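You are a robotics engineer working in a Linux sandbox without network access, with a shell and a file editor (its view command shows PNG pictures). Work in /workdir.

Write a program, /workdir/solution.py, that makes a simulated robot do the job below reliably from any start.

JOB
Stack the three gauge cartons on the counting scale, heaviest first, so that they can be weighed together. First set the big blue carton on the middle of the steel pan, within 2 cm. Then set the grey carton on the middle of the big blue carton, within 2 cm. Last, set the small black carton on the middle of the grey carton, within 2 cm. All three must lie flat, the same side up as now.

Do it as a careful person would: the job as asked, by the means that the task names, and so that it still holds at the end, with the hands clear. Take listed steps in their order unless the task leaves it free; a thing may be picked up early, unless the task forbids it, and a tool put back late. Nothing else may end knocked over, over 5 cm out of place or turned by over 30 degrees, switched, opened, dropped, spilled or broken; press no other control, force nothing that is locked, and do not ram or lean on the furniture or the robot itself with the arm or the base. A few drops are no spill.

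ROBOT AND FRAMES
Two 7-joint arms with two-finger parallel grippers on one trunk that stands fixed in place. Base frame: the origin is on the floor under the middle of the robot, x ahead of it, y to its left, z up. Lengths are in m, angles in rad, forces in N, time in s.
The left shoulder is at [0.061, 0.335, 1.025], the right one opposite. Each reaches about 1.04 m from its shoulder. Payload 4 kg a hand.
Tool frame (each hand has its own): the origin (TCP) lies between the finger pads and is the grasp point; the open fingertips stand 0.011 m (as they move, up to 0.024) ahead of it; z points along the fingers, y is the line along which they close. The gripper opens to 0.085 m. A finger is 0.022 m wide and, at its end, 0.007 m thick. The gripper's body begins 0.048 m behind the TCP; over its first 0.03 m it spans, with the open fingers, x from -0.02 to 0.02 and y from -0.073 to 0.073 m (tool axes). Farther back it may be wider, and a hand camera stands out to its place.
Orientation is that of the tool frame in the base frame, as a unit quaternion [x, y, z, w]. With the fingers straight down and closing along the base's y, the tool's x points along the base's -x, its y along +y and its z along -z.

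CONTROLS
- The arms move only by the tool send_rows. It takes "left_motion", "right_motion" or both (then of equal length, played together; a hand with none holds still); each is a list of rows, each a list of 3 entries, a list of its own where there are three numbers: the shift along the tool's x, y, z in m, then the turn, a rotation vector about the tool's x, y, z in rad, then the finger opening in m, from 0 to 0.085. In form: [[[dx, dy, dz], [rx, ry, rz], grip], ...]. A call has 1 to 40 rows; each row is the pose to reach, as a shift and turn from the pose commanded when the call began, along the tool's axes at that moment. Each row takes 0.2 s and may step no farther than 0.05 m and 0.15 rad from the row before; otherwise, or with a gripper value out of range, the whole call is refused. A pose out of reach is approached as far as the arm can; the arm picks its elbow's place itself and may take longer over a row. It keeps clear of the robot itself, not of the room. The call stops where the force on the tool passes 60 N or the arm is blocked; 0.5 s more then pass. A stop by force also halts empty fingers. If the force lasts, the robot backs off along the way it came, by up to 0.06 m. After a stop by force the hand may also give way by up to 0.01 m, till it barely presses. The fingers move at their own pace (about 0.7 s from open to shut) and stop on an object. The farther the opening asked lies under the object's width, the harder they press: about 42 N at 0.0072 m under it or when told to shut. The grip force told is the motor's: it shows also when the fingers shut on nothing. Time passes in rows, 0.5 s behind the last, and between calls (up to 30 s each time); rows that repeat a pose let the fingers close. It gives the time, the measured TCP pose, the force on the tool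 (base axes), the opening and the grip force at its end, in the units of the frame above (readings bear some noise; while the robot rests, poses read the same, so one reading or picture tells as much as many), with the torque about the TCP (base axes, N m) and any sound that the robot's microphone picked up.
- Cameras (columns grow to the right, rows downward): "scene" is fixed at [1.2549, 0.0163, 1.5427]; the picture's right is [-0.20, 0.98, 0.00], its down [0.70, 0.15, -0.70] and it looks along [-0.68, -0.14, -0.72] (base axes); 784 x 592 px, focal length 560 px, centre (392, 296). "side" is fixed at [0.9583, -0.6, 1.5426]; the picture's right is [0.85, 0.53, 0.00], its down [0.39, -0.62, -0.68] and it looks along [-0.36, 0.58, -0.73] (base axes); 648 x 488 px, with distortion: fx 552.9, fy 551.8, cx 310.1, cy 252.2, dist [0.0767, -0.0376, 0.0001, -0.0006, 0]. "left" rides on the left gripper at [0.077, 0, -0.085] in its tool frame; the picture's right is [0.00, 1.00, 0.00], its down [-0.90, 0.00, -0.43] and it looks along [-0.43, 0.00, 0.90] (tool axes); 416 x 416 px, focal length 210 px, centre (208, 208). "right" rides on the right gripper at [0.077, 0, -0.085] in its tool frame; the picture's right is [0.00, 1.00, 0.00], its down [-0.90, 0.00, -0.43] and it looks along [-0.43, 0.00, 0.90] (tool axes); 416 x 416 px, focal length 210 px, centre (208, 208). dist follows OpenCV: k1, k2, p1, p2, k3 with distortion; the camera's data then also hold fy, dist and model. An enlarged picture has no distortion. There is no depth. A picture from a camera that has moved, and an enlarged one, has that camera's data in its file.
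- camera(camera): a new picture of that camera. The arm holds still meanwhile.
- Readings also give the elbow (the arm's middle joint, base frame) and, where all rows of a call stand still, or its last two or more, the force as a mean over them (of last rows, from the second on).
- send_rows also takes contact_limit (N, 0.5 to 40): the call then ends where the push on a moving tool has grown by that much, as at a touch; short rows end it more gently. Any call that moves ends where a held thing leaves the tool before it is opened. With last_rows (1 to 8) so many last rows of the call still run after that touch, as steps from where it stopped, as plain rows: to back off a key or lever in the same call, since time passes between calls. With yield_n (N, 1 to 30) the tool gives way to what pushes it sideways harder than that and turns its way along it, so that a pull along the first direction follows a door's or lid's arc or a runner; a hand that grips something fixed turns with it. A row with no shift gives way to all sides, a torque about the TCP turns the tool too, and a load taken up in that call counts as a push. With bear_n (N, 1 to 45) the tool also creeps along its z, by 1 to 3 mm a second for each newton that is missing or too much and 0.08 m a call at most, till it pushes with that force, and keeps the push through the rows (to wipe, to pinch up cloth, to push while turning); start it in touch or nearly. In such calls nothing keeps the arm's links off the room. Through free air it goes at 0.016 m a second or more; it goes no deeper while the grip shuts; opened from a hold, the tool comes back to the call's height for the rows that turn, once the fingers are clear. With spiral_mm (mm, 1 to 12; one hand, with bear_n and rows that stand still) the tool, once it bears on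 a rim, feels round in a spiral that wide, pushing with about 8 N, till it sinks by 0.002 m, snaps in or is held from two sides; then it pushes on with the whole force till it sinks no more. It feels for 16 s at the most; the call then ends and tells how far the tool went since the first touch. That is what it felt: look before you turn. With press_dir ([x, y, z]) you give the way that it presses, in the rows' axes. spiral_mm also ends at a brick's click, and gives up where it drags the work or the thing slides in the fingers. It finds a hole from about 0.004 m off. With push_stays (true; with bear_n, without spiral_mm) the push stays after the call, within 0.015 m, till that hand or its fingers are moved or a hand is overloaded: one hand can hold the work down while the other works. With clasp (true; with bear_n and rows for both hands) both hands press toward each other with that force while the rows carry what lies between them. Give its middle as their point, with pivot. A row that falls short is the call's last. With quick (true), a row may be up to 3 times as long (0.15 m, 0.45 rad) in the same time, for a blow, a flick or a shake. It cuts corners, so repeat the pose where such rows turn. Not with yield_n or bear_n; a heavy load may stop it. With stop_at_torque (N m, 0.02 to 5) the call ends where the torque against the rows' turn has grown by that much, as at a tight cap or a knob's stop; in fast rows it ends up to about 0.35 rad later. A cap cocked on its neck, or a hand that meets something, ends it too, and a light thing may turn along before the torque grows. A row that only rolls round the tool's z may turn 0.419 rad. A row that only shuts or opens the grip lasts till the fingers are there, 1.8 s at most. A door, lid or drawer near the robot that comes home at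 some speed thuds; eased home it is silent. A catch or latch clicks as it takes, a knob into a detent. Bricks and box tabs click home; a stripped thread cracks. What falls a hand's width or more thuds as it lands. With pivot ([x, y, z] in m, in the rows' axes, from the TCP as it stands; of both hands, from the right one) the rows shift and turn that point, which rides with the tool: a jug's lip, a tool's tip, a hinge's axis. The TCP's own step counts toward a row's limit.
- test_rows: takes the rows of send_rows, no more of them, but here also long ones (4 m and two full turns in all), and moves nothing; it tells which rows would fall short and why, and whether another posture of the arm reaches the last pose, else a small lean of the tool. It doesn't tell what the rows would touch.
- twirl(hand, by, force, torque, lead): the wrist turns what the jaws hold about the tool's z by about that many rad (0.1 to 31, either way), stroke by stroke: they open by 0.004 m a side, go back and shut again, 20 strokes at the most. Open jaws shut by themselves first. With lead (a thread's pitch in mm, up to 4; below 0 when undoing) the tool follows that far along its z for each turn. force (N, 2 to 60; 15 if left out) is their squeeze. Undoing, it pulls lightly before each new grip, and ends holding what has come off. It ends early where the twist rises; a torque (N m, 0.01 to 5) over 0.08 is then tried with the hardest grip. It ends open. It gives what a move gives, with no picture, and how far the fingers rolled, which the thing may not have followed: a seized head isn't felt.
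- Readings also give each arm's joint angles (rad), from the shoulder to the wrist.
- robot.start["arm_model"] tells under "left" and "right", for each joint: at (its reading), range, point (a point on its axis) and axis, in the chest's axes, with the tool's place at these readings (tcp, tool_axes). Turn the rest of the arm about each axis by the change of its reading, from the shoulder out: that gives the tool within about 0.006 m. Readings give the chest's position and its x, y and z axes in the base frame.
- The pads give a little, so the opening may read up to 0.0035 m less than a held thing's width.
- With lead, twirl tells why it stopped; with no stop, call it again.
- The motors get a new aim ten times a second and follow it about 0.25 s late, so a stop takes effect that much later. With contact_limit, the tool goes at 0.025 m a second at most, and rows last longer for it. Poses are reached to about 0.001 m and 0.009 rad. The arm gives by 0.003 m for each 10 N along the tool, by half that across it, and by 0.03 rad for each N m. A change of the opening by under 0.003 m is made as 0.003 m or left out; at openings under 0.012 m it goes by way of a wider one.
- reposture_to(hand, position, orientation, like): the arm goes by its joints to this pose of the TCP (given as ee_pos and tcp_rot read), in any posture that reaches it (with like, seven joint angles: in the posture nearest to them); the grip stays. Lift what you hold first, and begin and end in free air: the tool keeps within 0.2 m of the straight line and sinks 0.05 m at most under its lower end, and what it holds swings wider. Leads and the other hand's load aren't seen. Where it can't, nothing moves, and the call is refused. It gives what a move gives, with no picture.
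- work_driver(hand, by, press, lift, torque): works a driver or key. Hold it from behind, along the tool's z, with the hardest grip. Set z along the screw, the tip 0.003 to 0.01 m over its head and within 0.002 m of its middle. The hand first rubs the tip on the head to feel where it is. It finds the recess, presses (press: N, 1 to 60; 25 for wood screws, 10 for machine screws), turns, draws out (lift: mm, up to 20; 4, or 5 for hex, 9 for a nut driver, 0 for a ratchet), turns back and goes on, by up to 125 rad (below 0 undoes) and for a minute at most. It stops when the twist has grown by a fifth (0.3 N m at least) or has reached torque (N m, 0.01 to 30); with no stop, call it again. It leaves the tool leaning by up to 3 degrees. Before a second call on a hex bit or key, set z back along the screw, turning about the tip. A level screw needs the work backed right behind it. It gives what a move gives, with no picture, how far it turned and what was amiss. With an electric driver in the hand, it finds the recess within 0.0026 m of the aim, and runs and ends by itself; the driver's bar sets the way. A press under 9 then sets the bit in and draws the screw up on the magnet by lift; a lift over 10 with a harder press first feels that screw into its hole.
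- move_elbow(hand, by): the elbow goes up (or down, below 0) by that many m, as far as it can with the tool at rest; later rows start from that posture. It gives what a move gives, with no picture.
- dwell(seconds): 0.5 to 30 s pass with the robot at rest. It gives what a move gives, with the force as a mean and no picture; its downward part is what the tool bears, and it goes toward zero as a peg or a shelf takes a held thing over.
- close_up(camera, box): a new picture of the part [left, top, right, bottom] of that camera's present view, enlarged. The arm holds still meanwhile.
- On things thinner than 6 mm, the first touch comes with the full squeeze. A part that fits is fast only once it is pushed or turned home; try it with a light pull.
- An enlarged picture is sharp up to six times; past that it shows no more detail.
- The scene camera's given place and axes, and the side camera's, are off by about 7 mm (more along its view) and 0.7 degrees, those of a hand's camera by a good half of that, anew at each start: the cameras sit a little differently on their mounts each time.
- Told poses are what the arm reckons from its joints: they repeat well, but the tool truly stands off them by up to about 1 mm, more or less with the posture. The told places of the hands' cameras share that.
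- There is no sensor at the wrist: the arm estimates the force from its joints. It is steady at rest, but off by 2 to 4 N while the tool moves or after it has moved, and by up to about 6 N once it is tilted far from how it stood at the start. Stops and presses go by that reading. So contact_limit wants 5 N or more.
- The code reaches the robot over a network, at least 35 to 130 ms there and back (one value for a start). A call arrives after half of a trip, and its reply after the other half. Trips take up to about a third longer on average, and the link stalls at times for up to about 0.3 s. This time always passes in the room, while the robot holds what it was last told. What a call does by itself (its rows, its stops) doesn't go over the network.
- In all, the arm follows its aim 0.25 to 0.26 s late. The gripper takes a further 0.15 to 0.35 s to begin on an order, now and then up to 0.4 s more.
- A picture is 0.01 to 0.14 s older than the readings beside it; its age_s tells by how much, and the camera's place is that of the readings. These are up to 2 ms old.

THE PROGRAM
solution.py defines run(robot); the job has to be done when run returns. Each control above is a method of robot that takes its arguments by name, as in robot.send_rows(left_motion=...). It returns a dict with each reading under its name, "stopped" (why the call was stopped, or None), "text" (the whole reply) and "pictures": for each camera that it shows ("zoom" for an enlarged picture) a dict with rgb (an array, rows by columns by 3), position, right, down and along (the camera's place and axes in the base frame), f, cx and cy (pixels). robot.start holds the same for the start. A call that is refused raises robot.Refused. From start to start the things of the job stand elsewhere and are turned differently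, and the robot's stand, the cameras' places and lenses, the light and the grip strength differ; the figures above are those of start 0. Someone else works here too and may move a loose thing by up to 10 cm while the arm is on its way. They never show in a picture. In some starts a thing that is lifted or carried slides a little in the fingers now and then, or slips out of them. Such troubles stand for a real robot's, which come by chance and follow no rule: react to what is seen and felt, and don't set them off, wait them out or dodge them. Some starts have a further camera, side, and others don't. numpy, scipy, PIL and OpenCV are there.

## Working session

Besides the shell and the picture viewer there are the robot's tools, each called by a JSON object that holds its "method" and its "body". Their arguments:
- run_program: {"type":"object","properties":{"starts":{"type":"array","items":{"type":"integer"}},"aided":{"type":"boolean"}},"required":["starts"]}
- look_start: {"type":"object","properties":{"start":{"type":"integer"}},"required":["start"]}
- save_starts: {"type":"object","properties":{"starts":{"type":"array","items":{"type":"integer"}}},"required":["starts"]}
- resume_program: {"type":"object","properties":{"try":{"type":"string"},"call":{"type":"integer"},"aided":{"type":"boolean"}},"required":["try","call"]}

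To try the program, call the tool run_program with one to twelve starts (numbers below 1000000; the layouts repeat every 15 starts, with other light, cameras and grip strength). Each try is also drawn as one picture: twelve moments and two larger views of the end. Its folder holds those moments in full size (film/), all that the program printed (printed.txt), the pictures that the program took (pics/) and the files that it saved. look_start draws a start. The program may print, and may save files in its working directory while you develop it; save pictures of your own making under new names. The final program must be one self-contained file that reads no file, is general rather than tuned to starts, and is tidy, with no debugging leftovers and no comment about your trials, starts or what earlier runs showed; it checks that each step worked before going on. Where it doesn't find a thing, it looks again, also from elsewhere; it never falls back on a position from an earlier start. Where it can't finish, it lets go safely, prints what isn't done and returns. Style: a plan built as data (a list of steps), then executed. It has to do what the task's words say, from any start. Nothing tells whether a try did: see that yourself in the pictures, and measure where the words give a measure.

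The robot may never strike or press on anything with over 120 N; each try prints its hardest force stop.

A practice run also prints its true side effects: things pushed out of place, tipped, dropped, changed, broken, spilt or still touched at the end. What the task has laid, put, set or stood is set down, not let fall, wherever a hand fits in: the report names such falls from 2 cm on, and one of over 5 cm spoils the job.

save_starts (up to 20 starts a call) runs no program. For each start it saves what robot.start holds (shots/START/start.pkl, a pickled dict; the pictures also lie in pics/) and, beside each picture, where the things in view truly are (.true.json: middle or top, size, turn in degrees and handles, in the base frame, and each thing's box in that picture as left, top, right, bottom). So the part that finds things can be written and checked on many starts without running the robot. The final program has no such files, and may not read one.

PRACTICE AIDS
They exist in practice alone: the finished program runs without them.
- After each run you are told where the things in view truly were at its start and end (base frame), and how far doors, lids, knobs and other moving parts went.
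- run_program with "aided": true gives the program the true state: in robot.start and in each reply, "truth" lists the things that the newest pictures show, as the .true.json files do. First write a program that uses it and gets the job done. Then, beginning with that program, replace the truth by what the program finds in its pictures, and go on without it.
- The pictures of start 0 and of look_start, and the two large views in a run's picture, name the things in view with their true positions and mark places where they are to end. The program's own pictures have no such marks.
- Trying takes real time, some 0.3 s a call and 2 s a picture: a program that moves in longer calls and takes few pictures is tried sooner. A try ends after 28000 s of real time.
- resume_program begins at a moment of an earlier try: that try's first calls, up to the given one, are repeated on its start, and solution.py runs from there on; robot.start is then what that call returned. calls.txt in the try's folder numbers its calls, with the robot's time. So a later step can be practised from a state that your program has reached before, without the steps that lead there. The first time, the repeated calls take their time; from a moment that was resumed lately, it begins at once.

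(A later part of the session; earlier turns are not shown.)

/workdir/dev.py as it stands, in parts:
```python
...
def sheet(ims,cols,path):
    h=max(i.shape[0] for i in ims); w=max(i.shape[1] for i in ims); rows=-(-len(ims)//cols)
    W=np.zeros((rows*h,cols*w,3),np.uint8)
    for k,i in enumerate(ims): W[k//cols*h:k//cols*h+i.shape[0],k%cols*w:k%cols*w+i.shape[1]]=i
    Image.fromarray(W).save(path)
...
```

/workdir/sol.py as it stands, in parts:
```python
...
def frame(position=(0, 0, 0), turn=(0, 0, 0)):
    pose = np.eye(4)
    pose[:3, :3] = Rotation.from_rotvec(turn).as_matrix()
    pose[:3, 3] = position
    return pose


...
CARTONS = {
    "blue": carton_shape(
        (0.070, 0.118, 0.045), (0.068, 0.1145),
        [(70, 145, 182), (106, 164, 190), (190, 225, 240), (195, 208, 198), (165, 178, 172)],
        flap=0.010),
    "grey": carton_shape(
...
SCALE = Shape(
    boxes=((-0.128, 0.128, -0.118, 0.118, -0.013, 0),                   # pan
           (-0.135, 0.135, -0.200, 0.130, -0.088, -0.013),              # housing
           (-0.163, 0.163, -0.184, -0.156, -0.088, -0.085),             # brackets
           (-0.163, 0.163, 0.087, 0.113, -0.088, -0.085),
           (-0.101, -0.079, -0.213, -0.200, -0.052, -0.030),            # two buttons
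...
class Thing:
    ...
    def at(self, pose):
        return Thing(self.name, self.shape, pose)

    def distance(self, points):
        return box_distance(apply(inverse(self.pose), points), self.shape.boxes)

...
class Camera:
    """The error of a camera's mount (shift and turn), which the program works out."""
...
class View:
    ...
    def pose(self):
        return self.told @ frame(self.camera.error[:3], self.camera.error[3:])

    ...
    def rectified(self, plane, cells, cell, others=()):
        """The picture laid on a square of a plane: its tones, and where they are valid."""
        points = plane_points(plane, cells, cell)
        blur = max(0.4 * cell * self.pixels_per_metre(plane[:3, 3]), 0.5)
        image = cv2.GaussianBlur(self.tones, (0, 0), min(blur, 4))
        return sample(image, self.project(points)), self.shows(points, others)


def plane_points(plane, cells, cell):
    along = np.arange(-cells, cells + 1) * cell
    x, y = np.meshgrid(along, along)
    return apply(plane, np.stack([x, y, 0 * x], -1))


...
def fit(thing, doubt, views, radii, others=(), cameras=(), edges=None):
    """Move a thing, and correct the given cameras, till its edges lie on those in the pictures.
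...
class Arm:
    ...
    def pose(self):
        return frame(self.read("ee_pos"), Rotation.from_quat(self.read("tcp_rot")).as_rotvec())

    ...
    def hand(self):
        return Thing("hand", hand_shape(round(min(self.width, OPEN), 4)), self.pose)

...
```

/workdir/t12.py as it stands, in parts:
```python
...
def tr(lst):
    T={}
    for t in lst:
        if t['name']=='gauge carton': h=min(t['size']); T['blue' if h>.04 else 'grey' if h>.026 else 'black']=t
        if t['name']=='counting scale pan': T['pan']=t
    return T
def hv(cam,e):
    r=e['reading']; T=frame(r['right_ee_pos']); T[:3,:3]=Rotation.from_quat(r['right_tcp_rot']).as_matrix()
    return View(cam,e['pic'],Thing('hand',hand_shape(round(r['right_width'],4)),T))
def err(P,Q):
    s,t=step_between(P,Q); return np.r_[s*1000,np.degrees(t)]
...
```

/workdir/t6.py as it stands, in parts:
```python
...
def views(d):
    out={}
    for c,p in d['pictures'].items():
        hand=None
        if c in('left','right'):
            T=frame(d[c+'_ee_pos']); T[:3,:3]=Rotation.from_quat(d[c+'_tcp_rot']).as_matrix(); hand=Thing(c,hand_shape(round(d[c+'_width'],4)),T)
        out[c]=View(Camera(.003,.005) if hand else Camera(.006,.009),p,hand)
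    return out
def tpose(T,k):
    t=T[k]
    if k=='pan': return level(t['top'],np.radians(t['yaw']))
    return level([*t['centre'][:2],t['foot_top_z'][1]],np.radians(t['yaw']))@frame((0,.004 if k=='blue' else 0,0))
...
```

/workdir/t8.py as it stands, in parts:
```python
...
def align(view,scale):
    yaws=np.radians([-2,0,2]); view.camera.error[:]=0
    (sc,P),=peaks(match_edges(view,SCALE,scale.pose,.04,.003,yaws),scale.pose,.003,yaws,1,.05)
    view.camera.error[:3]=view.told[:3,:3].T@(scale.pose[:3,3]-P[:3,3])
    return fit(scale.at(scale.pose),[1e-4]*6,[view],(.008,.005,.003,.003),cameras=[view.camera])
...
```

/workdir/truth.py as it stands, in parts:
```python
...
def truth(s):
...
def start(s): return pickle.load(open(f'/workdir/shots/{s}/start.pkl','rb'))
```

{"method": "run_program", "body": {"starts": [1,3,5,9,11,13], "aided": true}}

```text
start 1: the program ran to its end; ended at 34 s after 28 calls; force stops 0; side effects: none; picture: runs/005_start1/film.png
truly, at the start (base frame, m): gauge carton middle [0.374, -0.367, 0.822], turned -90.0 degrees; counting scale pan top [0.67, -0.53, 0.888], turned -90.0 degrees; gauge carton middle [0.376, -0.44, 0.817], turned -90.0 degrees; gauge carton middle [0.566, -0.719, 0.809], turned -90.0 degrees; counting scale tare button middle [0.463, -0.44, 0.847], slid to -0.0 (shut 0.0, open 0.003); counting scale one piece button middle [0.463, -0.51, 0.847], slid to -0.0 (shut 0.0, open 0.003); counting scale power switch middle [0.455, -0.61, 0.845], turned to 0.0 degrees (shut 0.0, open 70.0)
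truly, at the end (base frame, m): gauge carton middle [0.374, -0.367, 0.822], turned -90.0 degrees; counting scale pan top [0.67, -0.53, 0.888], turned -90.0 degrees; gauge carton middle [0.376, -0.44, 0.817], turned -90.0 degrees; gauge carton middle [0.566, -0.719, 0.809], turned -90.0 degrees; counting scale power switch middle [0.455, -0.61, 0.845], turned to 0.0 degrees (shut 0.0, open 70.0); large hex nut middle [0.443, -0.797, 0.812], turned -108.0 degrees; large hex nut middle [0.445, -0.847, 0.812], turned -88.0 degrees; large hex nut middle [0.373, -0.799, 0.812], turned -115.0 degrees; grey counting tray middle [0.41, -0.848, 0.81], turned -88.0 degrees; large hex nut middle [0.375, -0.849, 0.812], turned -107.0 degrees; large hex nut middle [0.447, -0.897, 0.812], turned -104.0 degrees; large hex nut middle [0.377, -0.899, 0.812], turned -76.0 degrees; scale pan middle [0.67, -0.53, 0.883], slid to -0.0 (shut -0.002, open 0.006); first sorting bench top drawer middle [0.42, -0.62, 0.665], slid to 0.0 (shut 0.0, open 0.38)
truly, parts that move: counting scale tare button slides from 0 (shut) to 3 (open) mm: -0 at the start, -0 to -0 on the way, -0 at the end; counting scale one piece button slides from 0 (shut) to 3 (open) mm: -0 at the start, -0 to -0 on the way, -0 at the end; counting scale power switch turns from 0 (shut) to 70 (open) degrees: 0 at the start, 0 to 0 on the way, 0 at the end; scale pan slides from -2 (shut) to 6 (open) mm: -0 at the start, -0 to -0 on the way, -0 at the end; first sorting bench top drawer slides from 0 (shut) to 380 (open) mm: 0 at the start, 0 to 0 on the way, 0 at the end
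skip -0.15 0 60 -0.023
blue 10 True [-1.3  0.8 -2.   2.1  0.9  1.3 -0.9]
grey 25 True [-1.7  1.  -2.2  2.4  1.1  1.3 -0.9]
black 40 True [-1.7  1.5 -2.   1.8  1.5  1.2 -0.1]
right hand would fall short: row 4, 5 (row 4: joint 4 at its end (1 is at the shoulder); short by 0.051 m and 0.052 rad; no clear posture reaches the last pose from here)

start 3: the program ran to its end; ended at 36 s after 30 calls; force stops 0; side effects: none; picture: runs/005_start3/film.png
truly, at the start (base frame, m): gauge carton middle [0.514, 0.102, 0.824], turned -45.0 degrees; counting scale pan top [0.813, 0.134, 0.888], turned -45.0 degrees; gauge carton middle [0.508, -0.054, 0.817], turned -45.0 degrees; gauge carton middle [0.677, -0.083, 0.809], turned -45.0 degrees; counting scale tare button middle [0.603, 0.052, 0.847], slid to -0.0 (shut 0.0, open 0.003); counting scale one piece button middle [0.653, 0.002, 0.847], slid to -0.0 (shut 0.0, open 0.003); counting scale power switch middle [0.718, -0.074, 0.845], turned to 0.0 degrees (shut 0.0, open 70.0); large hex nut middle [0.744, -0.216, 0.812], turned -70.0 degrees
truly, at the end (base frame, m): gauge carton middle [0.514, 0.102, 0.824], turned -45.0 degrees; counting scale pan top [0.813, 0.134, 0.888], turned -45.0 degrees; gauge carton middle [0.508, -0.054, 0.817], turned -45.0 degrees; gauge carton middle [0.677, -0.083, 0.809], turned -45.0 degrees; counting scale power switch middle [0.718, -0.074, 0.845], turned to 0.0 degrees (shut 0.0, open 70.0); counting scale one piece button middle [0.653, 0.002, 0.847], slid to -0.0 (shut 0.0, open 0.003); large hex nut middle [0.744, -0.216, 0.812], turned -70.0 degrees; counting scale tare button middle [0.603, 0.052, 0.847], slid to -0.0 (shut 0.0, open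 0.003); large hex nut middle [0.792, -0.165, 0.812], turned -64.0 degrees; large hex nut middle [0.781, -0.25, 0.812], turned -62.0 degrees; grey counting tray middle [0.805, -0.226, 0.81], turned -44.0 degrees; large hex nut middle [0.829, -0.199, 0.812], turned -43.0 degrees; large hex nut middle [0.817, -0.285, 0.812], turned -31.0 degrees; first sorting bench top drawer middle [0.7, -0.106, 0.665], slid to 0.0 (shut 0.0, open 0.38); large hex nut middle [0.865, -0.233, 0.812], turned -59.0 degrees; scale pan middle [0.813, 0.134, 0.883], slid to -0.0 (shut -0.002, open 0.006)
truly, parts that move: counting scale tare button slides from 0 (shut) to 3 (open) mm: -0 at the start, -0 to -0 on the way, -0 at the end; counting scale one piece button slides from 0 (shut) to 3 (open) mm: -0 at the start, -0 to -0 on the way, -0 at the end; counting scale power switch turns from 0 (shut) to 70 (open) degrees: 0 at the start, 0 to 0 on the way, 0 at the end; scale pan slides from -2 (shut) to 6 (open) mm: -0 at the start, -0 to -0 on the way, -0 at the end; first sorting bench top drawer slides from 0 (shut) to 380 (open) mm: 0 at the start, 0 to 0 on the way, 0 at the end
blue 40 True [ 0.5  0.3 -0.2  2.1  0.5  0.1 -0.5]
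grey 40 True [-0.5  0.3 -1.   2.3  0.3 -0.   0.1]
black 40 True [-0.4  0.7 -0.8  1.8  0.4  0.2  0.3]

start 5: the program ran to its end; ended at 38 s after 30 calls; force stops 0; side effects: none; picture: runs/005_start5/film.png
truly, at the start (base frame, m): gauge carton middle [0.664, 0.115, 0.824], turned -45.0 degrees; counting scale pan top [0.884, 0.064, 0.888], turned -45.0 degrees; gauge carton middle [0.661, -0.159, 0.817], turned -45.0 degrees; gauge carton middle [0.782, -0.195, 0.809], turned -45.0 degrees; counting scale tare button middle [0.674, -0.019, 0.847], slid to -0.0 (shut 0.0, open 0.003); counting scale one piece button middle [0.723, -0.068, 0.847], slid to -0.0 (shut 0.0, open 0.003)
truly, at the end (base frame, m): gauge carton middle [0.664, 0.115, 0.824], turned -45.0 degrees; counting scale pan top [0.884, 0.064, 0.888], turned -45.0 degrees; gauge carton middle [0.661, -0.159, 0.817], turned -45.0 degrees; gauge carton middle [0.782, -0.195, 0.809], turned -45.0 degrees; counting scale power switch middle [0.788, -0.145, 0.845], turned to 0.0 degrees (shut 0.0, open 70.0); counting scale one piece button middle [0.723, -0.068, 0.847], slid to -0.0 (shut 0.0, open 0.003); large hex nut middle [0.867, -0.338, 0.812], turned -70.0 degrees; large hex nut middle [0.914, -0.287, 0.812], turned -63.0 degrees; large hex nut middle [0.903, -0.372, 0.812], turned -62.0 degrees; counting scale tare button middle [0.674, -0.019, 0.847], slid to -0.0 (shut 0.0, open 0.003); grey counting tray middle [0.927, -0.347, 0.81], turned -43.0 degrees; large hex nut middle [0.951, -0.321, 0.812], turned -43.0 degrees; first sorting bench top drawer middle [0.771, -0.177, 0.665], slid to 0.0 (shut 0.0, open 0.38); large hex nut middle [0.94, -0.407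, 0.812], turned -30.0 degrees; large hex nut middle [0.988, -0.355, 0.812], turned -59.0 degrees; scale pan middle [0.884, 0.064, 0.883], slid to -0.0 (shut -0.002, open 0.006)
truly, parts that move: counting scale tare button slides from 0 (shut) to 3 (open) mm: -0 at the start, -0 to -0 on the way, -0 at the end; counting scale one piece button slides from 0 (shut) to 3 (open) mm: -0 at the start, -0 to -0 on the way, -0 at the end; counting scale power switch turns from 0 (shut) to 70 (open) degrees: 0 at the start, 0 to 0 on the way, 0 at the end; scale pan slides from -2 (shut) to 6 (open) mm: -0 at the start, -0 to -0 on the way, -0 at the end; first sorting bench top drawer slides from 0 (shut) to 380 (open) mm: 0 at the start, 0 to 0 on the way, 0 at the end
blue 40 True [ 0.1  0.7 -0.7  1.6  0.8  0.4 -0.4]
grey 40 True [-0.8  0.8 -1.2  1.9  0.7  0.4  0.1]
black 40 True [-0.7  1.  -1.2  1.5  0.7  0.6  0.3]

start 9: the program ran to its end; ended at 37 s after 30 calls; force stops 0; side effects: none; picture: runs/005_start9/film.png
truly, at the start (base frame, m): gauge carton middle [0.518, 0.023, 0.822], turned -45.0 degrees; counting scale pan top [0.848, 0.099, 0.888], turned -45.0 degrees; gauge carton middle [0.699, -0.169, 0.817], turned -45.0 degrees; gauge carton middle [0.744, -0.216, 0.809], turned -45.0 degrees; counting scale tare button middle [0.639, 0.017, 0.847], slid to -0.0 (shut 0.0, open 0.003); counting scale one piece button middle [0.688, -0.033, 0.847], slid to -0.0 (shut 0.0, open 0.003); counting scale power switch middle [0.753, -0.109, 0.845], turned to 0.0 degrees (shut 0.0, open 70.0)
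truly, at the end (base frame, m): gauge carton middle [0.518, 0.023, 0.822], turned -45.0 degrees; counting scale pan top [0.848, 0.099, 0.888], turned -45.0 degrees; gauge carton middle [0.699, -0.169, 0.817], turned -45.0 degrees; gauge carton middle [0.744, -0.216, 0.809], turned -45.0 degrees; large hex nut middle [0.832, -0.244, 0.812], turned -70.0 degrees; counting scale power switch middle [0.753, -0.109, 0.845], turned to 0.0 degrees (shut 0.0, open 70.0); large hex nut middle [0.869, -0.278, 0.812], turned -62.0 degrees; large hex nut middle [0.88, -0.193, 0.812], turned -63.0 degrees; grey counting tray middle [0.892, -0.253, 0.81], turned -43.0 degrees; large hex nut middle [0.905, -0.312, 0.812], turned -30.0 degrees; counting scale one piece button middle [0.688, -0.033, 0.847], slid to -0.0 (shut 0.0, open 0.003); large hex nut middle [0.916, -0.227, 0.812], turned -43.0 degrees; large hex nut middle [0.953, -0.261, 0.812], turned -59.0 degrees; first sorting bench top drawer middle [0.735, -0.141, 0.665], slid to 0.0 (shut 0.0, open 0.38); counting scale tare button middle [0.639, 0.017, 0.847], slid to -0.0 (shut 0.0, open 0.003); unsorted bolt middle [1.033, -0.452, 0.84], turned -45.0 degrees
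truly, parts that move: counting scale tare button slides from 0 (shut) to 3 (open) mm: -0 at the start, -0 to -0 on the way, -0 at the end; counting scale one piece button slides from 0 (shut) to 3 (open) mm: -0 at the start, -0 to -0 on the way, -0 at the end; counting scale power switch turns from 0 (shut) to 70 (open) degrees: 0 at the start, 0 to 0 on the way, 0 at the end; scale pan slides from -2 (shut) to 6 (open) mm: -0 at the start, -0 to -0 on the way, -0 at the end; first sorting bench top drawer slides from 0 (shut) to 380 (open) mm: 0 at the start, 0 to 0 on the way, 0 at the end
blue 40 True [ 0.1  0.3 -0.5  2.2  0.4  0.  -0.1]
grey 40 True [-0.7  0.8 -1.1  1.8  0.6  0.4  0.3]
black 40 True [-0.8  0.9 -1.1  1.6  0.6  0.5  0.5]

start 11: the program ran to its end; ended at 37 s after 30 calls; force stops 0; side effects: none; picture: runs/005_start11/film.png
truly, at the start (base frame, m): gauge carton middle [0.537, -0.086, 0.822], turned -45.0 degrees; counting scale pan top [0.813, 0.064, 0.888], turned -45.0 degrees; gauge carton middle [0.542, -0.198, 0.817], turned -45.0 degrees; gauge carton middle [0.779, -0.209, 0.811], turned -45.0 degrees; counting scale tare button middle [0.603, -0.019, 0.847], slid to -0.0 (shut 0.0, open 0.003); counting scale power switch middle [0.718, -0.145, 0.845], turned to 0.0 degrees (shut 0.0, open 70.0); counting scale one piece button middle [0.653, -0.068, 0.847], slid to -0.0 (shut 0.0, open 0.003); large hex nut middle [0.784, -0.326, 0.812], turned -70.0 degrees; scale pan middle [0.813, 0.064, 0.883], slid to -0.0 (shut -0.002, open 0.006); large hex nut middle [0.821, -0.36, 0.812], turned -62.0 degrees; large hex nut middle [0.832, -0.275, 0.812], turned -63.0 degrees
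truly, at the end (base frame, m): gauge carton middle [0.537, -0.086, 0.822], turned -45.0 degrees; counting scale pan top [0.813, 0.064, 0.888], turned -45.0 degrees; gauge carton middle [0.542, -0.198, 0.817], turned -45.0 degrees; gauge carton middle [0.779, -0.209, 0.811], turned -45.0 degrees; large hex nut middle [0.784, -0.326, 0.812], turned -70.0 degrees; counting scale power switch middle [0.718, -0.145, 0.845], turned to 0.0 degrees (shut 0.0, open 70.0); large hex nut middle [0.832, -0.275, 0.812], turned -63.0 degrees; large hex nut middle [0.821, -0.36, 0.812], turned -62.0 degrees; grey counting tray middle [0.844, -0.335, 0.81], turned -43.0 degrees; large hex nut middle [0.868, -0.309, 0.812], turned -43.0 degrees; large hex nut middle [0.857, -0.395, 0.812], turned -30.0 degrees; counting scale one piece button middle [0.653, -0.068, 0.847], slid to -0.0 (shut 0.0, open 0.003); large hex nut middle [0.905, -0.343, 0.812], turned -59.0 degrees; first sorting bench top drawer middle [0.7, -0.177, 0.665], slid to 0.0 (shut 0.0, open 0.38); counting scale tare button middle [0.603, -0.019, 0.847], slid to -0.0 (shut 0.0, open 0.003); scale pan middle [0.813, 0.064, 0.883], slid to -0.0 (shut -0.002, open 0.006)
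truly, parts that move: counting scale tare button slides from 0 (shut) to 3 (open) mm: -0 at the start, -0 to -0 on the way, -0 at the end; counting scale power switch turns from 0 (shut) to 70 (open) degrees: 0 at the start, 0 to 0 on the way, 0 at the end; counting scale one piece button slides from 0 (shut) to 3 (open) mm: -0 at the start, -0 to -0 on the way, -0 at the end; scale pan slides from -2 (shut) to 6 (open) mm: -0 at the start, -0 to -0 on the way, -0 at the end; first sorting bench top drawer slides from 0 (shut) to 380 (open) mm: 0 at the start, 0 to 0 on the way, 0 at the end
blue 40 True [-0.7  0.4 -1.1  2.2  0.4  0.1  0.1]
grey 40 True [-1.2  0.7 -1.4  2.2  0.6  0.3  0.3]
black 40 True [-0.7  1.  -1.1  1.5  0.6  0.6  0.4]

start 13: the program ran to its end; ended at 36 s after 30 calls; force stops 0; side effects: none; picture: runs/005_start13/film.png
truly, at the start (base frame, m): gauge carton middle [0.544, 0.01, 0.822], turned -45.0 degrees; counting scale pan top [0.849, 0.099, 0.888], turned -45.0 degrees; gauge carton middle [0.644, -0.073, 0.817], turned -45.0 degrees; gauge carton middle [0.682, -0.228, 0.809], turned -45.0 degrees; counting scale one piece button middle [0.688, -0.033, 0.847], slid to -0.0 (shut 0.0, open 0.003); counting scale power switch middle [0.753, -0.11, 0.845], turned to 0.0 degrees (shut 0.0, open 70.0); counting scale tare button middle [0.639, 0.016, 0.847], slid to -0.0 (shut 0.0, open 0.003); large hex nut middle [0.781, -0.253, 0.812], turned -70.0 degrees; large hex nut middle [0.818, -0.287, 0.812], turned -62.0 degrees; large hex nut middle [0.829, -0.202, 0.812], turned -63.0 degrees
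truly, at the end (base frame, m): gauge carton middle [0.544, 0.01, 0.822], turned -45.0 degrees; counting scale pan top [0.849, 0.099, 0.888], turned -45.0 degrees; gauge carton middle [0.644, -0.073, 0.817], turned -45.0 degrees; gauge carton middle [0.682, -0.228, 0.809], turned -45.0 degrees; large hex nut middle [0.781, -0.253, 0.812], turned -70.0 degrees; large hex nut middle [0.818, -0.287, 0.812], turned -62.0 degrees; counting scale power switch middle [0.753, -0.11, 0.845], turned to 0.0 degrees (shut 0.0, open 70.0); large hex nut middle [0.829, -0.202, 0.812], turned -63.0 degrees; grey counting tray middle [0.841, -0.262, 0.81], turned -43.0 degrees; large hex nut middle [0.854, -0.321, 0.812], turned -31.0 degrees; large hex nut middle [0.865, -0.236, 0.812], turned -43.0 degrees; counting scale one piece button middle [0.688, -0.033, 0.847], slid to -0.0 (shut 0.0, open 0.003); large hex nut middle [0.902, -0.27, 0.812], turned -59.0 degrees; counting scale tare button middle [0.639, 0.016, 0.847], slid to -0.0 (shut 0.0, open 0.003); first sorting bench top drawer middle [0.735, -0.141, 0.665], slid to 0.0 (shut 0.0, open 0.38); scale pan middle [0.849, 0.099, 0.883], slid to -0.0 (shut -0.002, open 0.006)
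truly, parts that move: counting scale one piece button slides from 0 (shut) to 3 (open) mm: -0 at the start, -0 to -0 on the way, -0 at the end; counting scale power switch turns from 0 (shut) to 70 (open) degrees: 0 at the start, 0 to 0 on the way, 0 at the end; counting scale tare button slides from 0 (shut) to 3 (open) mm: -0 at the start, -0 to -0 on the way, -0 at the end; scale pan slides from -2 (shut) to 6 (open) mm: -0 at the start, -0 to -0 on the way, -0 at the end; first sorting bench top drawer slides from 0 (shut) to 380 (open) mm: 0 at the start, 0 to 0 on the way, 0 at the end
blue 40 True [-0.1  0.3 -0.7  2.1  0.4  0.1 -0.1]
grey 40 True [-0.5  0.6 -0.9  1.9  0.4  0.2  0.2]
black 40 True [-0.9  0.8 -1.1  1.8  0.5  0.4  0.5]
```

```bash
cd /workdir; ls runs src; cat > v1.py <<'E'
from dev import *
from t12 import *
L=pickle.load(open('runs/005_start3/log.pkl','rb')); print([e['tag'] for e in L])
sheet([e['pic']['rgb'] for e in L],4,'pics/a.png')
E
python v1.py
```

```text
runs:
002_start2
003_start2
004_start0
004_start2
004_start6
004_start8
005_start1
005_start11
005_start13
005_start3
005_start5
005_start9

src:
a_head.py
b_vision.py
c_arm.py
['cal 0_45_0.42', 'cal -40_45_0.3', 'cal 35_45_0.3', 'cal 0_60_0.3', 'cal 0_25_0.3', 'cal 0_40_0.22', 'cal -30_25_0.3', 'cal 30_25_0.3', 'look blue', 'look grey', 'look black']
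```

View /workdir/pics/a.png

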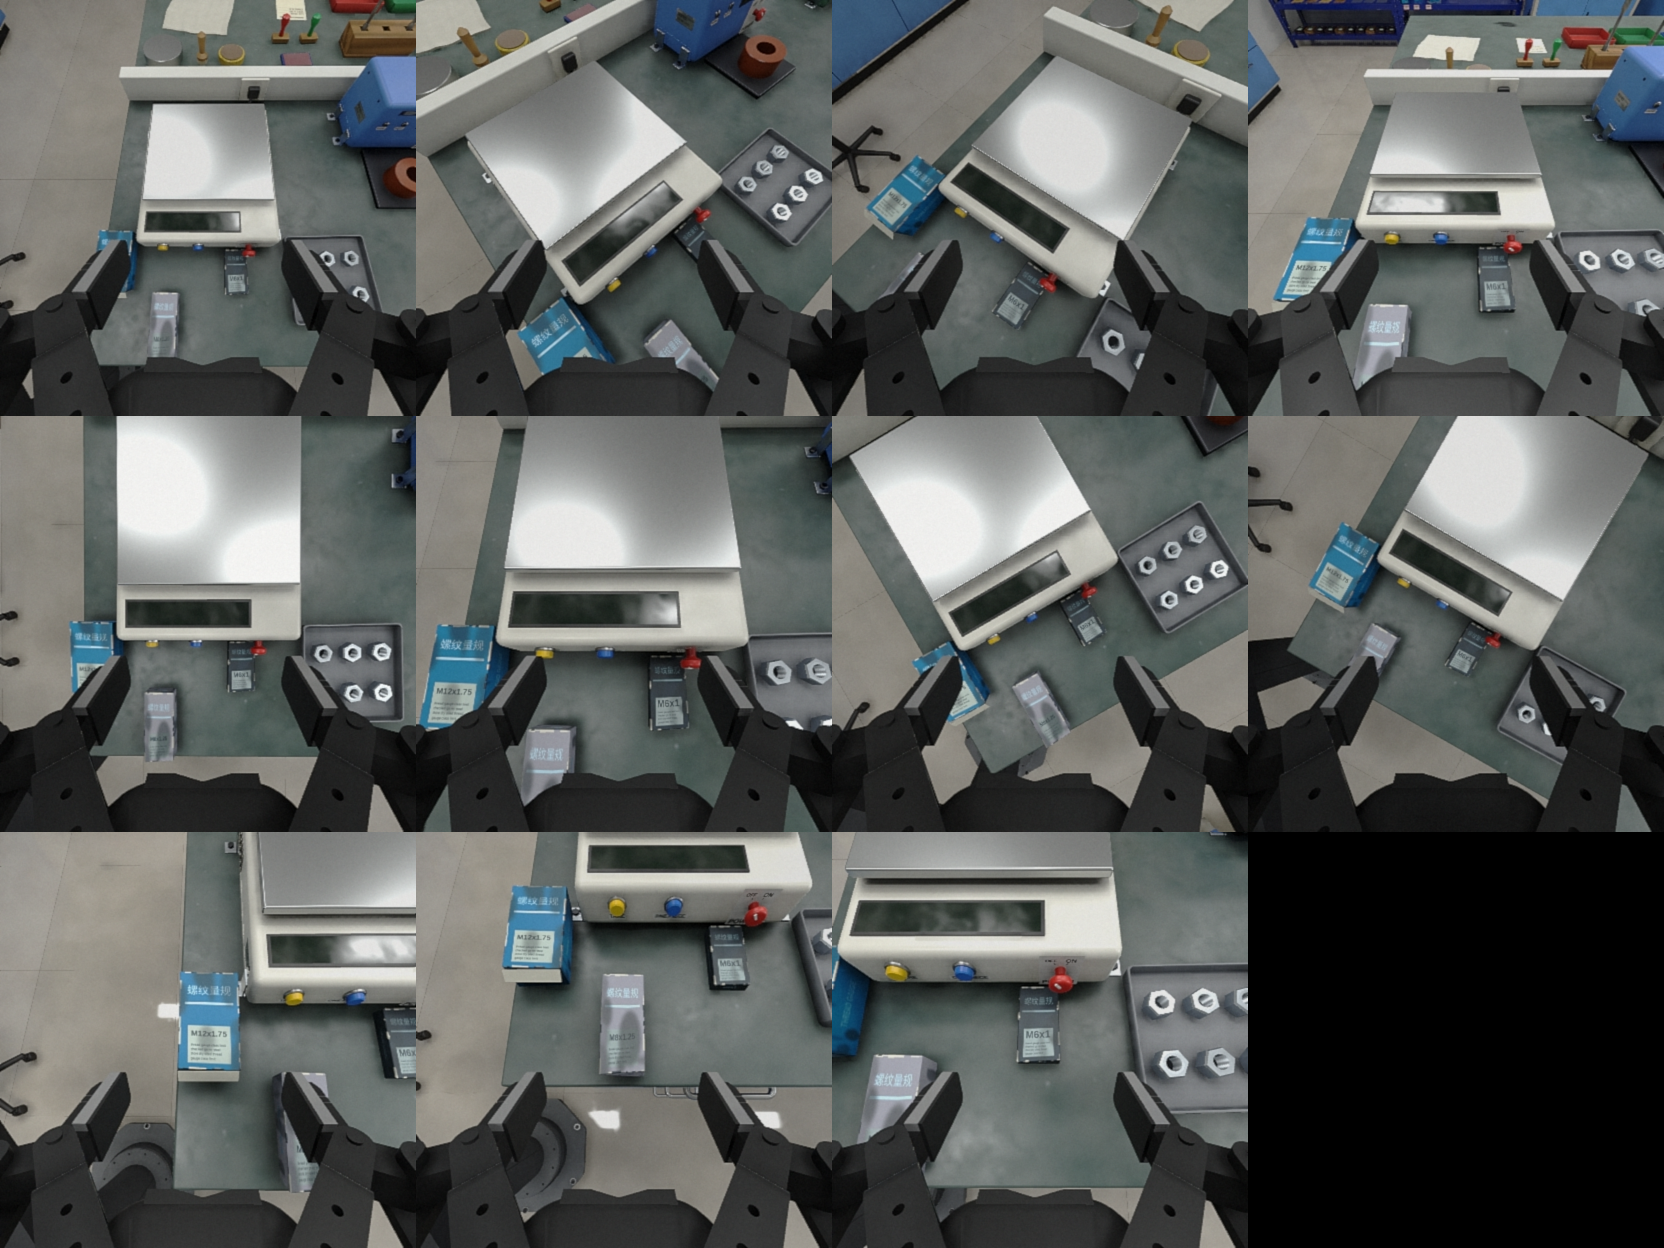

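```bash
cd /workdir; cat > t13.py <<'E'
from t12 import *
np.set_printoptions(precision=1,suppress=True,linewidth=200)
def sift_cal(cam,V):
    sift=cv2.SIFT_create(contrastThreshold=.02,enable_precise_upscale=True); F=[]
    for v in V:
        k,d=sift.detectAndCompute(cv2.cvtColor(v.picture['rgb'],cv2.COLOR_RGB2GRAY),None); p=v.picture
        uv=np.array([a.pt for a in k])+.5; F.append((np.c_[(uv-[p['cx'],p['cy']])/p['f'],np.ones(len(uv))],d))
    def tri(i,j,a,b):
        P,Q=V[i].pose,V[j].pose; r1=a@P[:3,:3].T; r2=b@Q[:3,:3].T; n=np.cross(r1,r2); s=np.linalg.norm(n,axis=1)+1e-9; d=Q[:3,3]-P[:3,3]
        t=(np.cross(d,r2)*n).sum(1)/s**2
        return n@d/s,t,s
    pairs=[]; cam.error=np.zeros(6)
    for i,j in itertools.combinations(range(len(V)),2):
        m=[a for a,b in cv2.BFMatcher().knnMatch(F[i][1],F[j][1],k=2) if a.distance<.7*b.distance]
        a=F[i][0][[q.queryIdx for q in m]]; b=F[j][0][[q.trainIdx for q in m]]
        e,t,s=tri(i,j,a,b); k=(abs(e)<.008)&(t>.15)&(t<.7)&(s>.1)
        if k.any(): pairs.append((i,j,a[k],b[k],t[k]))
    def f(x):
        cam.error=x*cam.doubt
        return np.concatenate([tri(*q[:4])[0]/(q[4]*.002) for q in pairs]+[x])
    r=least_squares(f,np.zeros(6),loss='cauchy'); f(r.x)
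    return len(r.fun),np.median(abs(r.fun)),np.sqrt(np.diag(np.linalg.inv(r.jac.T@r.jac)))*cam.doubt*1000
def cartons(L,cam):
    out=[]
    for e in L:
        tag,k=e['tag'].split()
        if tag!='look': continue
        T=tr(e['truth']); v=hv(cam,e); P=tpose(T,k); t=Thing(k,CARTONS[k],P@frame((.001,-.001,0)))
        q=fit(t,[.005,.005,.005,.005,.005,.1],[v],(.004,.003,.002)); out.append(err(P,t.pose)[[0,1,2,5]])
    return np.array(out).ravel()
if __name__=='__main__':
  for s in (1,3,5,9,11,13):
    L=pickle.load(open(f'runs/005_start{s}/log.pkl','rb')); P=tpose(truth(s),'pan')
    cam=Camera(.003,.005); V=[hv(cam,e) for e in L if e['tag'].startswith('cal')]
    n=sift_cal(cam,V); print(s,'sift   ',cam.error*1000,n)
    scale=Thing('scale',SCALE,P@frame((.003,-.003,.003),(0,0,.01)))
    q=fit(scale,[.01,.01,.01,.001,.001,.03],V,(.008,.004,.003,.003)); print('   scale',round(q,2),err(P,scale.pose),cartons(L,cam))
    cam.error=np.zeros(6); v=V[0]; fit(v.hand.at(v.hand.pose),[1e-5]*6,[v],(.006,.003,.001),cameras=[cam]); print('  fingers',cam.error*1000)
    scale=Thing('scale',SCALE,P@frame((.003,-.003,.003),(0,0,.01)))
    q=fit(scale,[.01,.01,.01,.001,.001,.03],V,(.008,.004,.003,.003),cameras=[cam]); print('  joint  ',cam.error*1000); print('   scale',round(q,2),err(P,scale.pose),cartons(L,cam))
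E
time python t13.py
```

```text
1 sift    [-1.5 -0.8 -2.2 -0.8  3.7  6. ] (404, np.float64(0.6799464830544076), array([0.4, 0.4, 0.4, 1. , 1. , 1.5]))
   scale 0.96 [ 1.2  0.3 -0.5  0.   0.  -0. ] [ 1.4  1.2  0.8 -0.2  0.3 -0.5  4.6 -0.4  1.2  0.1  0.9 -0.9]
  fingers [-1.5 -0.5 -3.3 -0.1  0.3  1.3]
  joint   [-1.7 -0.8 -2.5 -2.1  3.9  6.6]
   scale 0.96 [ 1.1  0.  -0.7  0.   0.  -0. ] [ 1.3  1.   1.  -0.3  0.1 -0.7  4.7 -0.5  1.1 -0.2  0.8 -1. ]
3 sift    [ 1.4  3.5  3.3  2.6 -3.8  1.7] (696, np.float64(0.6042626146155263), array([0.2, 0.3, 0.3, 0.8, 0.6, 1. ]))
   scale 0.95 [-0.2 -0.3 -0.8  0.  -0.  -0.1] [ 0.3 -0.5 -0.7 -0.4 -1.  -2.   3.6 -0.5 -0.3 -1.   2.   0.1]
  fingers [-1.  -0.3  0.6  0.4  0.1  0.1]
  joint   [ 2.2  3.   3.9  0.9 -5.  -1. ]
   scale 0.96 [-0.2 -0.2 -1.6  0.  -0.   0.1] [ 0.8 -0.2 -1.2 -0.2 -0.4 -1.8  3.1 -0.4  0.4 -0.8  1.7 -0. ]
5 sift    [ 4.5 -3.6 -3.5 -4.3  1.  -7.3] (767, np.float64(0.7302424050746108), array([0.3, 0.4, 0.3, 0.8, 0.7, 1. ]))
   scale 0.93 [1.4 1.2 0.1 0.  0.  0.3] [ 2.1  0.8 -1.3  0.2  1.7  0.2  6.  -0.3  0.7 -1.5  2.6  0.9]
  fingers [ 1.6  0.  -0.7 -0.1  1.1 -0.4]
  joint   [ 3.3 -2.6 -2.1 -5.4  4.5  0.3]
   scale 0.93 [ 2.5  0.4 -2.   0.  -0.  -0.1] [ 2.  -0.1 -2.9 -0.2  1.5 -0.8  4.5 -0.8  1.5  0.6  0.3 -1.2]
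9 sift    [-2.2  0.8  4.  -4.6  1.4 -0.4] (846, np.float64(0.6384268240885858), array([0.3, 0.3, 0.2, 0.8, 0.7, 1.1]))
   scale 0.92 [ 0.4 -0.2 -0.8  0.  -0.  -0.1] [ 0.2 -0.7  2.2 -0.3 -0.2 -2.   4.1 -0.4  0.1 -0.8  2.7 -0.7]
  fingers [-1.2  1.4  2.7 -0.1 -0.5 -0.3]
  joint   [-1.3  0.4  3.8 -6.7  0.4 -1.3]
   scale 0.92 [ 0.8 -0.4 -1.2  0.  -0.  -0.1] [ 0.8 -0.9  2.2 -0.3  0.5 -2.2  4.1 -0.4  0.3 -0.1 -0.3 -2.2]
11 sift    [ 2.4 -6.2 -2.8  6.  -2.1  6.9] (465, np.float64(0.5712565790675711), array([0.4, 0.4, 0.3, 1. , 0.9, 1.3]))
   scale 0.92 [0.5 0.1 0.2 0.1 0.  0.3] [ 2.   0.7  1.9  0.2  0.2 -0.5  2.9 -0.   1.2 -0.5 -0.1 -0.5]
  fingers [-1.7 -0.8 -3.1 -0.3  0.7  0.9]
  joint   [ 1.1 -6.  -1.9  5.4  1.3  6.9]
   scale 0.92 [ 0.4 -0.  -0.9  0.1  0.   0.4] [ 1.7  0.6  0.6 -0.2 -0.2 -0.7  2.2 -0.1  0.9 -0.9 -0.5 -0.2]
13 sift    [-0.6 -0.8  4.9  1.5  2.3 -3.7] (775, np.float64(0.7902950129384506), array([0.2, 0.4, 0.3, 1.1, 0.6, 1. ]))
   scale 0.92 [ 0.5 -0.1 -0.8  0.   0.   0.1] [ 2.1  1.4  0.6 -0.3  0.4 -1.6  5.4 -0.4  1.7 -1.1  3.6 -0.2]
  fingers [-0.1  0.6  4.7  0.4 -0.2 -0.7]
  joint   [-0.9 -1.   6.9 -0.7  2.9 -3.9]
   scale 0.95 [ 0.4 -0.2 -3.1 -0.   0.   0.1] [ 1.9  1.5 -1.3 -0.1  0.3 -1.9  4.3 -0.4  1.6 -0.9  1.8 -0.2]
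real	0m7.084s
user	0m10.220s
sys	0m0.267s
```

```bash
cd /workdir; cat > t14.py <<'E'
from t13 import *
for s in (1,3,5,9,11,13):
    L=pickle.load(open(f'runs/005_start{s}/log.pkl','rb')); P=tpose(truth(s),'pan')
    for sub in (None,('0_45_0.42','-40_45_0.3','35_45_0.3','0_40_0.22'),('0_45_0.42','-40_45_0.3','35_45_0.3','-30_25_0.3','30_25_0.3')):
        cam=Camera(.003,.005); V=[hv(cam,e) for e in L if e['tag'].startswith('cal') and (sub is None or e['tag'][4:] in sub)]
        n=sift_cal(cam,V)
        scale=Thing('scale',SCALE,P@frame((.003,-.003,.003),(0,0,.01)))
        q=fit(scale,[.01,.01,.01,.001,.001,.03],V,(.008,.004,.003,.003))
        v=V[0]; H=v.hand.pose.copy(); hand=v.hand; q=fit(hand,[.003,.003,.003,1e-4,1e-4,1e-4],[v],(.002,.001,.001)); e=err(H,hand.pose)[:3]; hand.pose=H
        print(s,len(V),n[0],cam.error*1000,'scale',err(P,scale.pose)[[0,1,2,5]],'pads',round(q,2),e,cartons(L,cam)[[0,4,8]])
E
time python t14.py
```

```text
1 7 404 [-1.5 -0.8 -2.2 -0.8  3.7  6. ] scale [ 1.2  0.3 -0.5 -0. ] pads 1.0 [-0.3  0.2  1.1] [1.4 0.3 1.2]
1 4 93 [-0.8  0.7  0.8 -2.7  1.8  3.2] scale [ 0.6 -0.6 -4.7  0.1] pads 0.61 [-1.3 -0.3  1.2] [1.6 0.5 0.9]
1 5 187 [-0.7 -0.5 -2.  -0.2  1.9  2.8] scale [ 0.8  0.1 -0.4  0.1] pads 1.0 [-0.7  0.8  1.2] [1.6 0.5 1. ]
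3 8 696 [ 1.4  3.5  3.3  2.6 -3.8  1.7] scale [-0.2 -0.3 -0.8 -0.1] pads 1.0 [-0.4 -0.7  0.3] [ 0.3 -1.  -0.3]
3 4 134 [ 1.1  3.1  3.5  2.9 -3.1  2.5] scale [-0.1 -0.  -0.7 -0.1] pads 1.0 [-0.1 -1.   0.6] [ 0.1 -1.1 -0.3]
3 5 252 [ 1.2  3.7  3.5  3.5 -3.2  2.3] scale [ 0.  -0.2 -0.6 -0.1] pads 1.0 [-0.6 -0.8  0.4] [ 0.2 -1.  -0.3]
5 8 767 [ 4.5 -3.6 -3.5 -4.3  1.  -7.3] scale [1.4 1.2 0.1 0.3] pads 0.72 [ 0.3  0.7 -0.5] [2.1 1.7 0.7]
5 4 145 [ 3.6 -3.4 -1.7 -5.1  3.2 -2.5] scale [ 2.1  1.3 -2.1  0. ] pads 0.94 [0.5 0.6 0.2] [1.9 1.5 1.4]
5 5 307 [ 4.1 -3.6 -3.7 -4.8  1.9 -3.5] scale [2.1 1.1 0.3 0.1] pads 0.94 [1.6 1.1 1. ] [2.1 1.7 0.5]
9 8 846 [-2.2  0.8  4.  -4.6  1.4 -0.4] scale [ 0.4 -0.2 -0.8 -0.1] pads 1.0 [-0.3 -0.8  1.1] [ 0.2 -0.2  0.1]
9 4 151 [-3.   1.6  6.6 -5.7  3.5  5.6] scale [ 1.3 -0.4 -4.1 -0.4] pads 0.56 [-0.5 -0.5  1.2] [ 0.  -0.3 -0.1]
9 5 412 [-2.4  1.   4.1 -3.8  1.7  0.1] scale [ 0.6 -0.2 -0.7 -0.1] pads 1.0 [-0.5 -0.9  1.1] [ 0.1 -0.2  0.1]
11 8 465 [ 2.4 -6.2 -2.8  6.  -2.1  6.9] scale [0.5 0.1 0.2 0.3] pads 1.0 [ 0.5  1.  -0.1] [2.  0.2 1.2]
11 4 94 [ 2.8 -5.6 -1.1  5.8 -3.5  0.9] scale [-0.4 -0.1 -1.6  0.7] pads 1.0 [-0.8  1.6  0.9] [2.2 0.3 1.5]
11 5 192 [ 2.  -6.8 -2.7  5.3 -1.2  7.3] scale [0.7 0.3 0.5 0.3] pads 1.0 [0.9 0.7 0.1] [2.  0.1 1.2]
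13 8 775 [-0.6 -0.8  4.9  1.5  2.3 -3.7] scale [ 0.5 -0.1 -0.8  0.1] pads 1.0 [ 1.3 -0.1  0.7] [2.1 0.4 1.7]
13 4 156 [-0.8 -1.9  5.2 -0.6  2.9 -0.2] scale [ 0.9  0.3 -1.2 -0.1] pads 0.83 [ 1.9 -0.4 -1.2] [2.2 0.4 1.7]
13 5 326 [-1.  -1.1  4.8  0.9  3.  -3.6] scale [ 0.5 -0.1 -0.4  0.1] pads 0.83 [ 1.5 -0.4 -2. ] [1.9 0.2 1.4]
real	0m8.250s
user	0m9.574s
sys	0m0.565s
```

```bash
cd /workdir; cat > t15.py <<'E'
from t13 import *
from t8 import align
from dev import sheet
ims=[]
for s in (1,3,5,9,11,13):
    L=pickle.load(open(f'runs/005_start{s}/log.pkl','rb')); T=truth(s); P=tpose(T,'pan')
    cam=Camera(.003,.005); V=[hv(cam,e) for e in L if e['tag'].startswith('cal')]; sift_cal(cam,V)
    scale=Thing('scale',SCALE,P); things=[scale]+[Thing(k,CARTONS[k],tpose(T,k)) for k in CARTONS]
    F=views(start(s)); align(F['scene'],scale); align(F['side'],scale)
    for v in ([hv(cam,e) for e in L if e['tag']=='look black'][0],F['scene'],F['side']):
        im,valid=v.rectified(P@frame((.05,-.2,-.088)),130,.0025,things)
        near=scale.distance(plane_points(P@frame((.05,-.2,-.088)),130,.0025))<.12
        b=np.median(im[valid&near],0); d=cv2.GaussianBlur(im,(0,0),1)-b
        o=np.clip(128+d[...,[1,0,2]]*[250,120,250],0,255).astype(np.uint8); o[~valid]=0; ims.append(o[::-1])
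        print(s,np.round(b*100))
sheet(ims,6,'pics/a.png')
E
time python t15.py
```

```text
1 [492. -25.  -7.]
1 [495. -26.  -9.]
1 [488. -32.  -7.]
3 [481. -21.   5.]
3 [490. -21.   8.]
3 [499. -19.   5.]
5 [487. -20.   8.]
5 [491. -17.  15.]
5 [482. -20.   7.]
9 [493. -28.   6.]
9 [494. -14.  -6.]
9 [471. -20.  -4.]
11 [487. -23.  -8.]
11 [496. -18.  -1.]
11 [495. -24.   1.]
13 [492. -18.  -5.]
13 [493. -11.  -3.]
13 [479. -31.  -2.]
real	0m5.578s
user	0m6.926s
sys	0m0.264s
```

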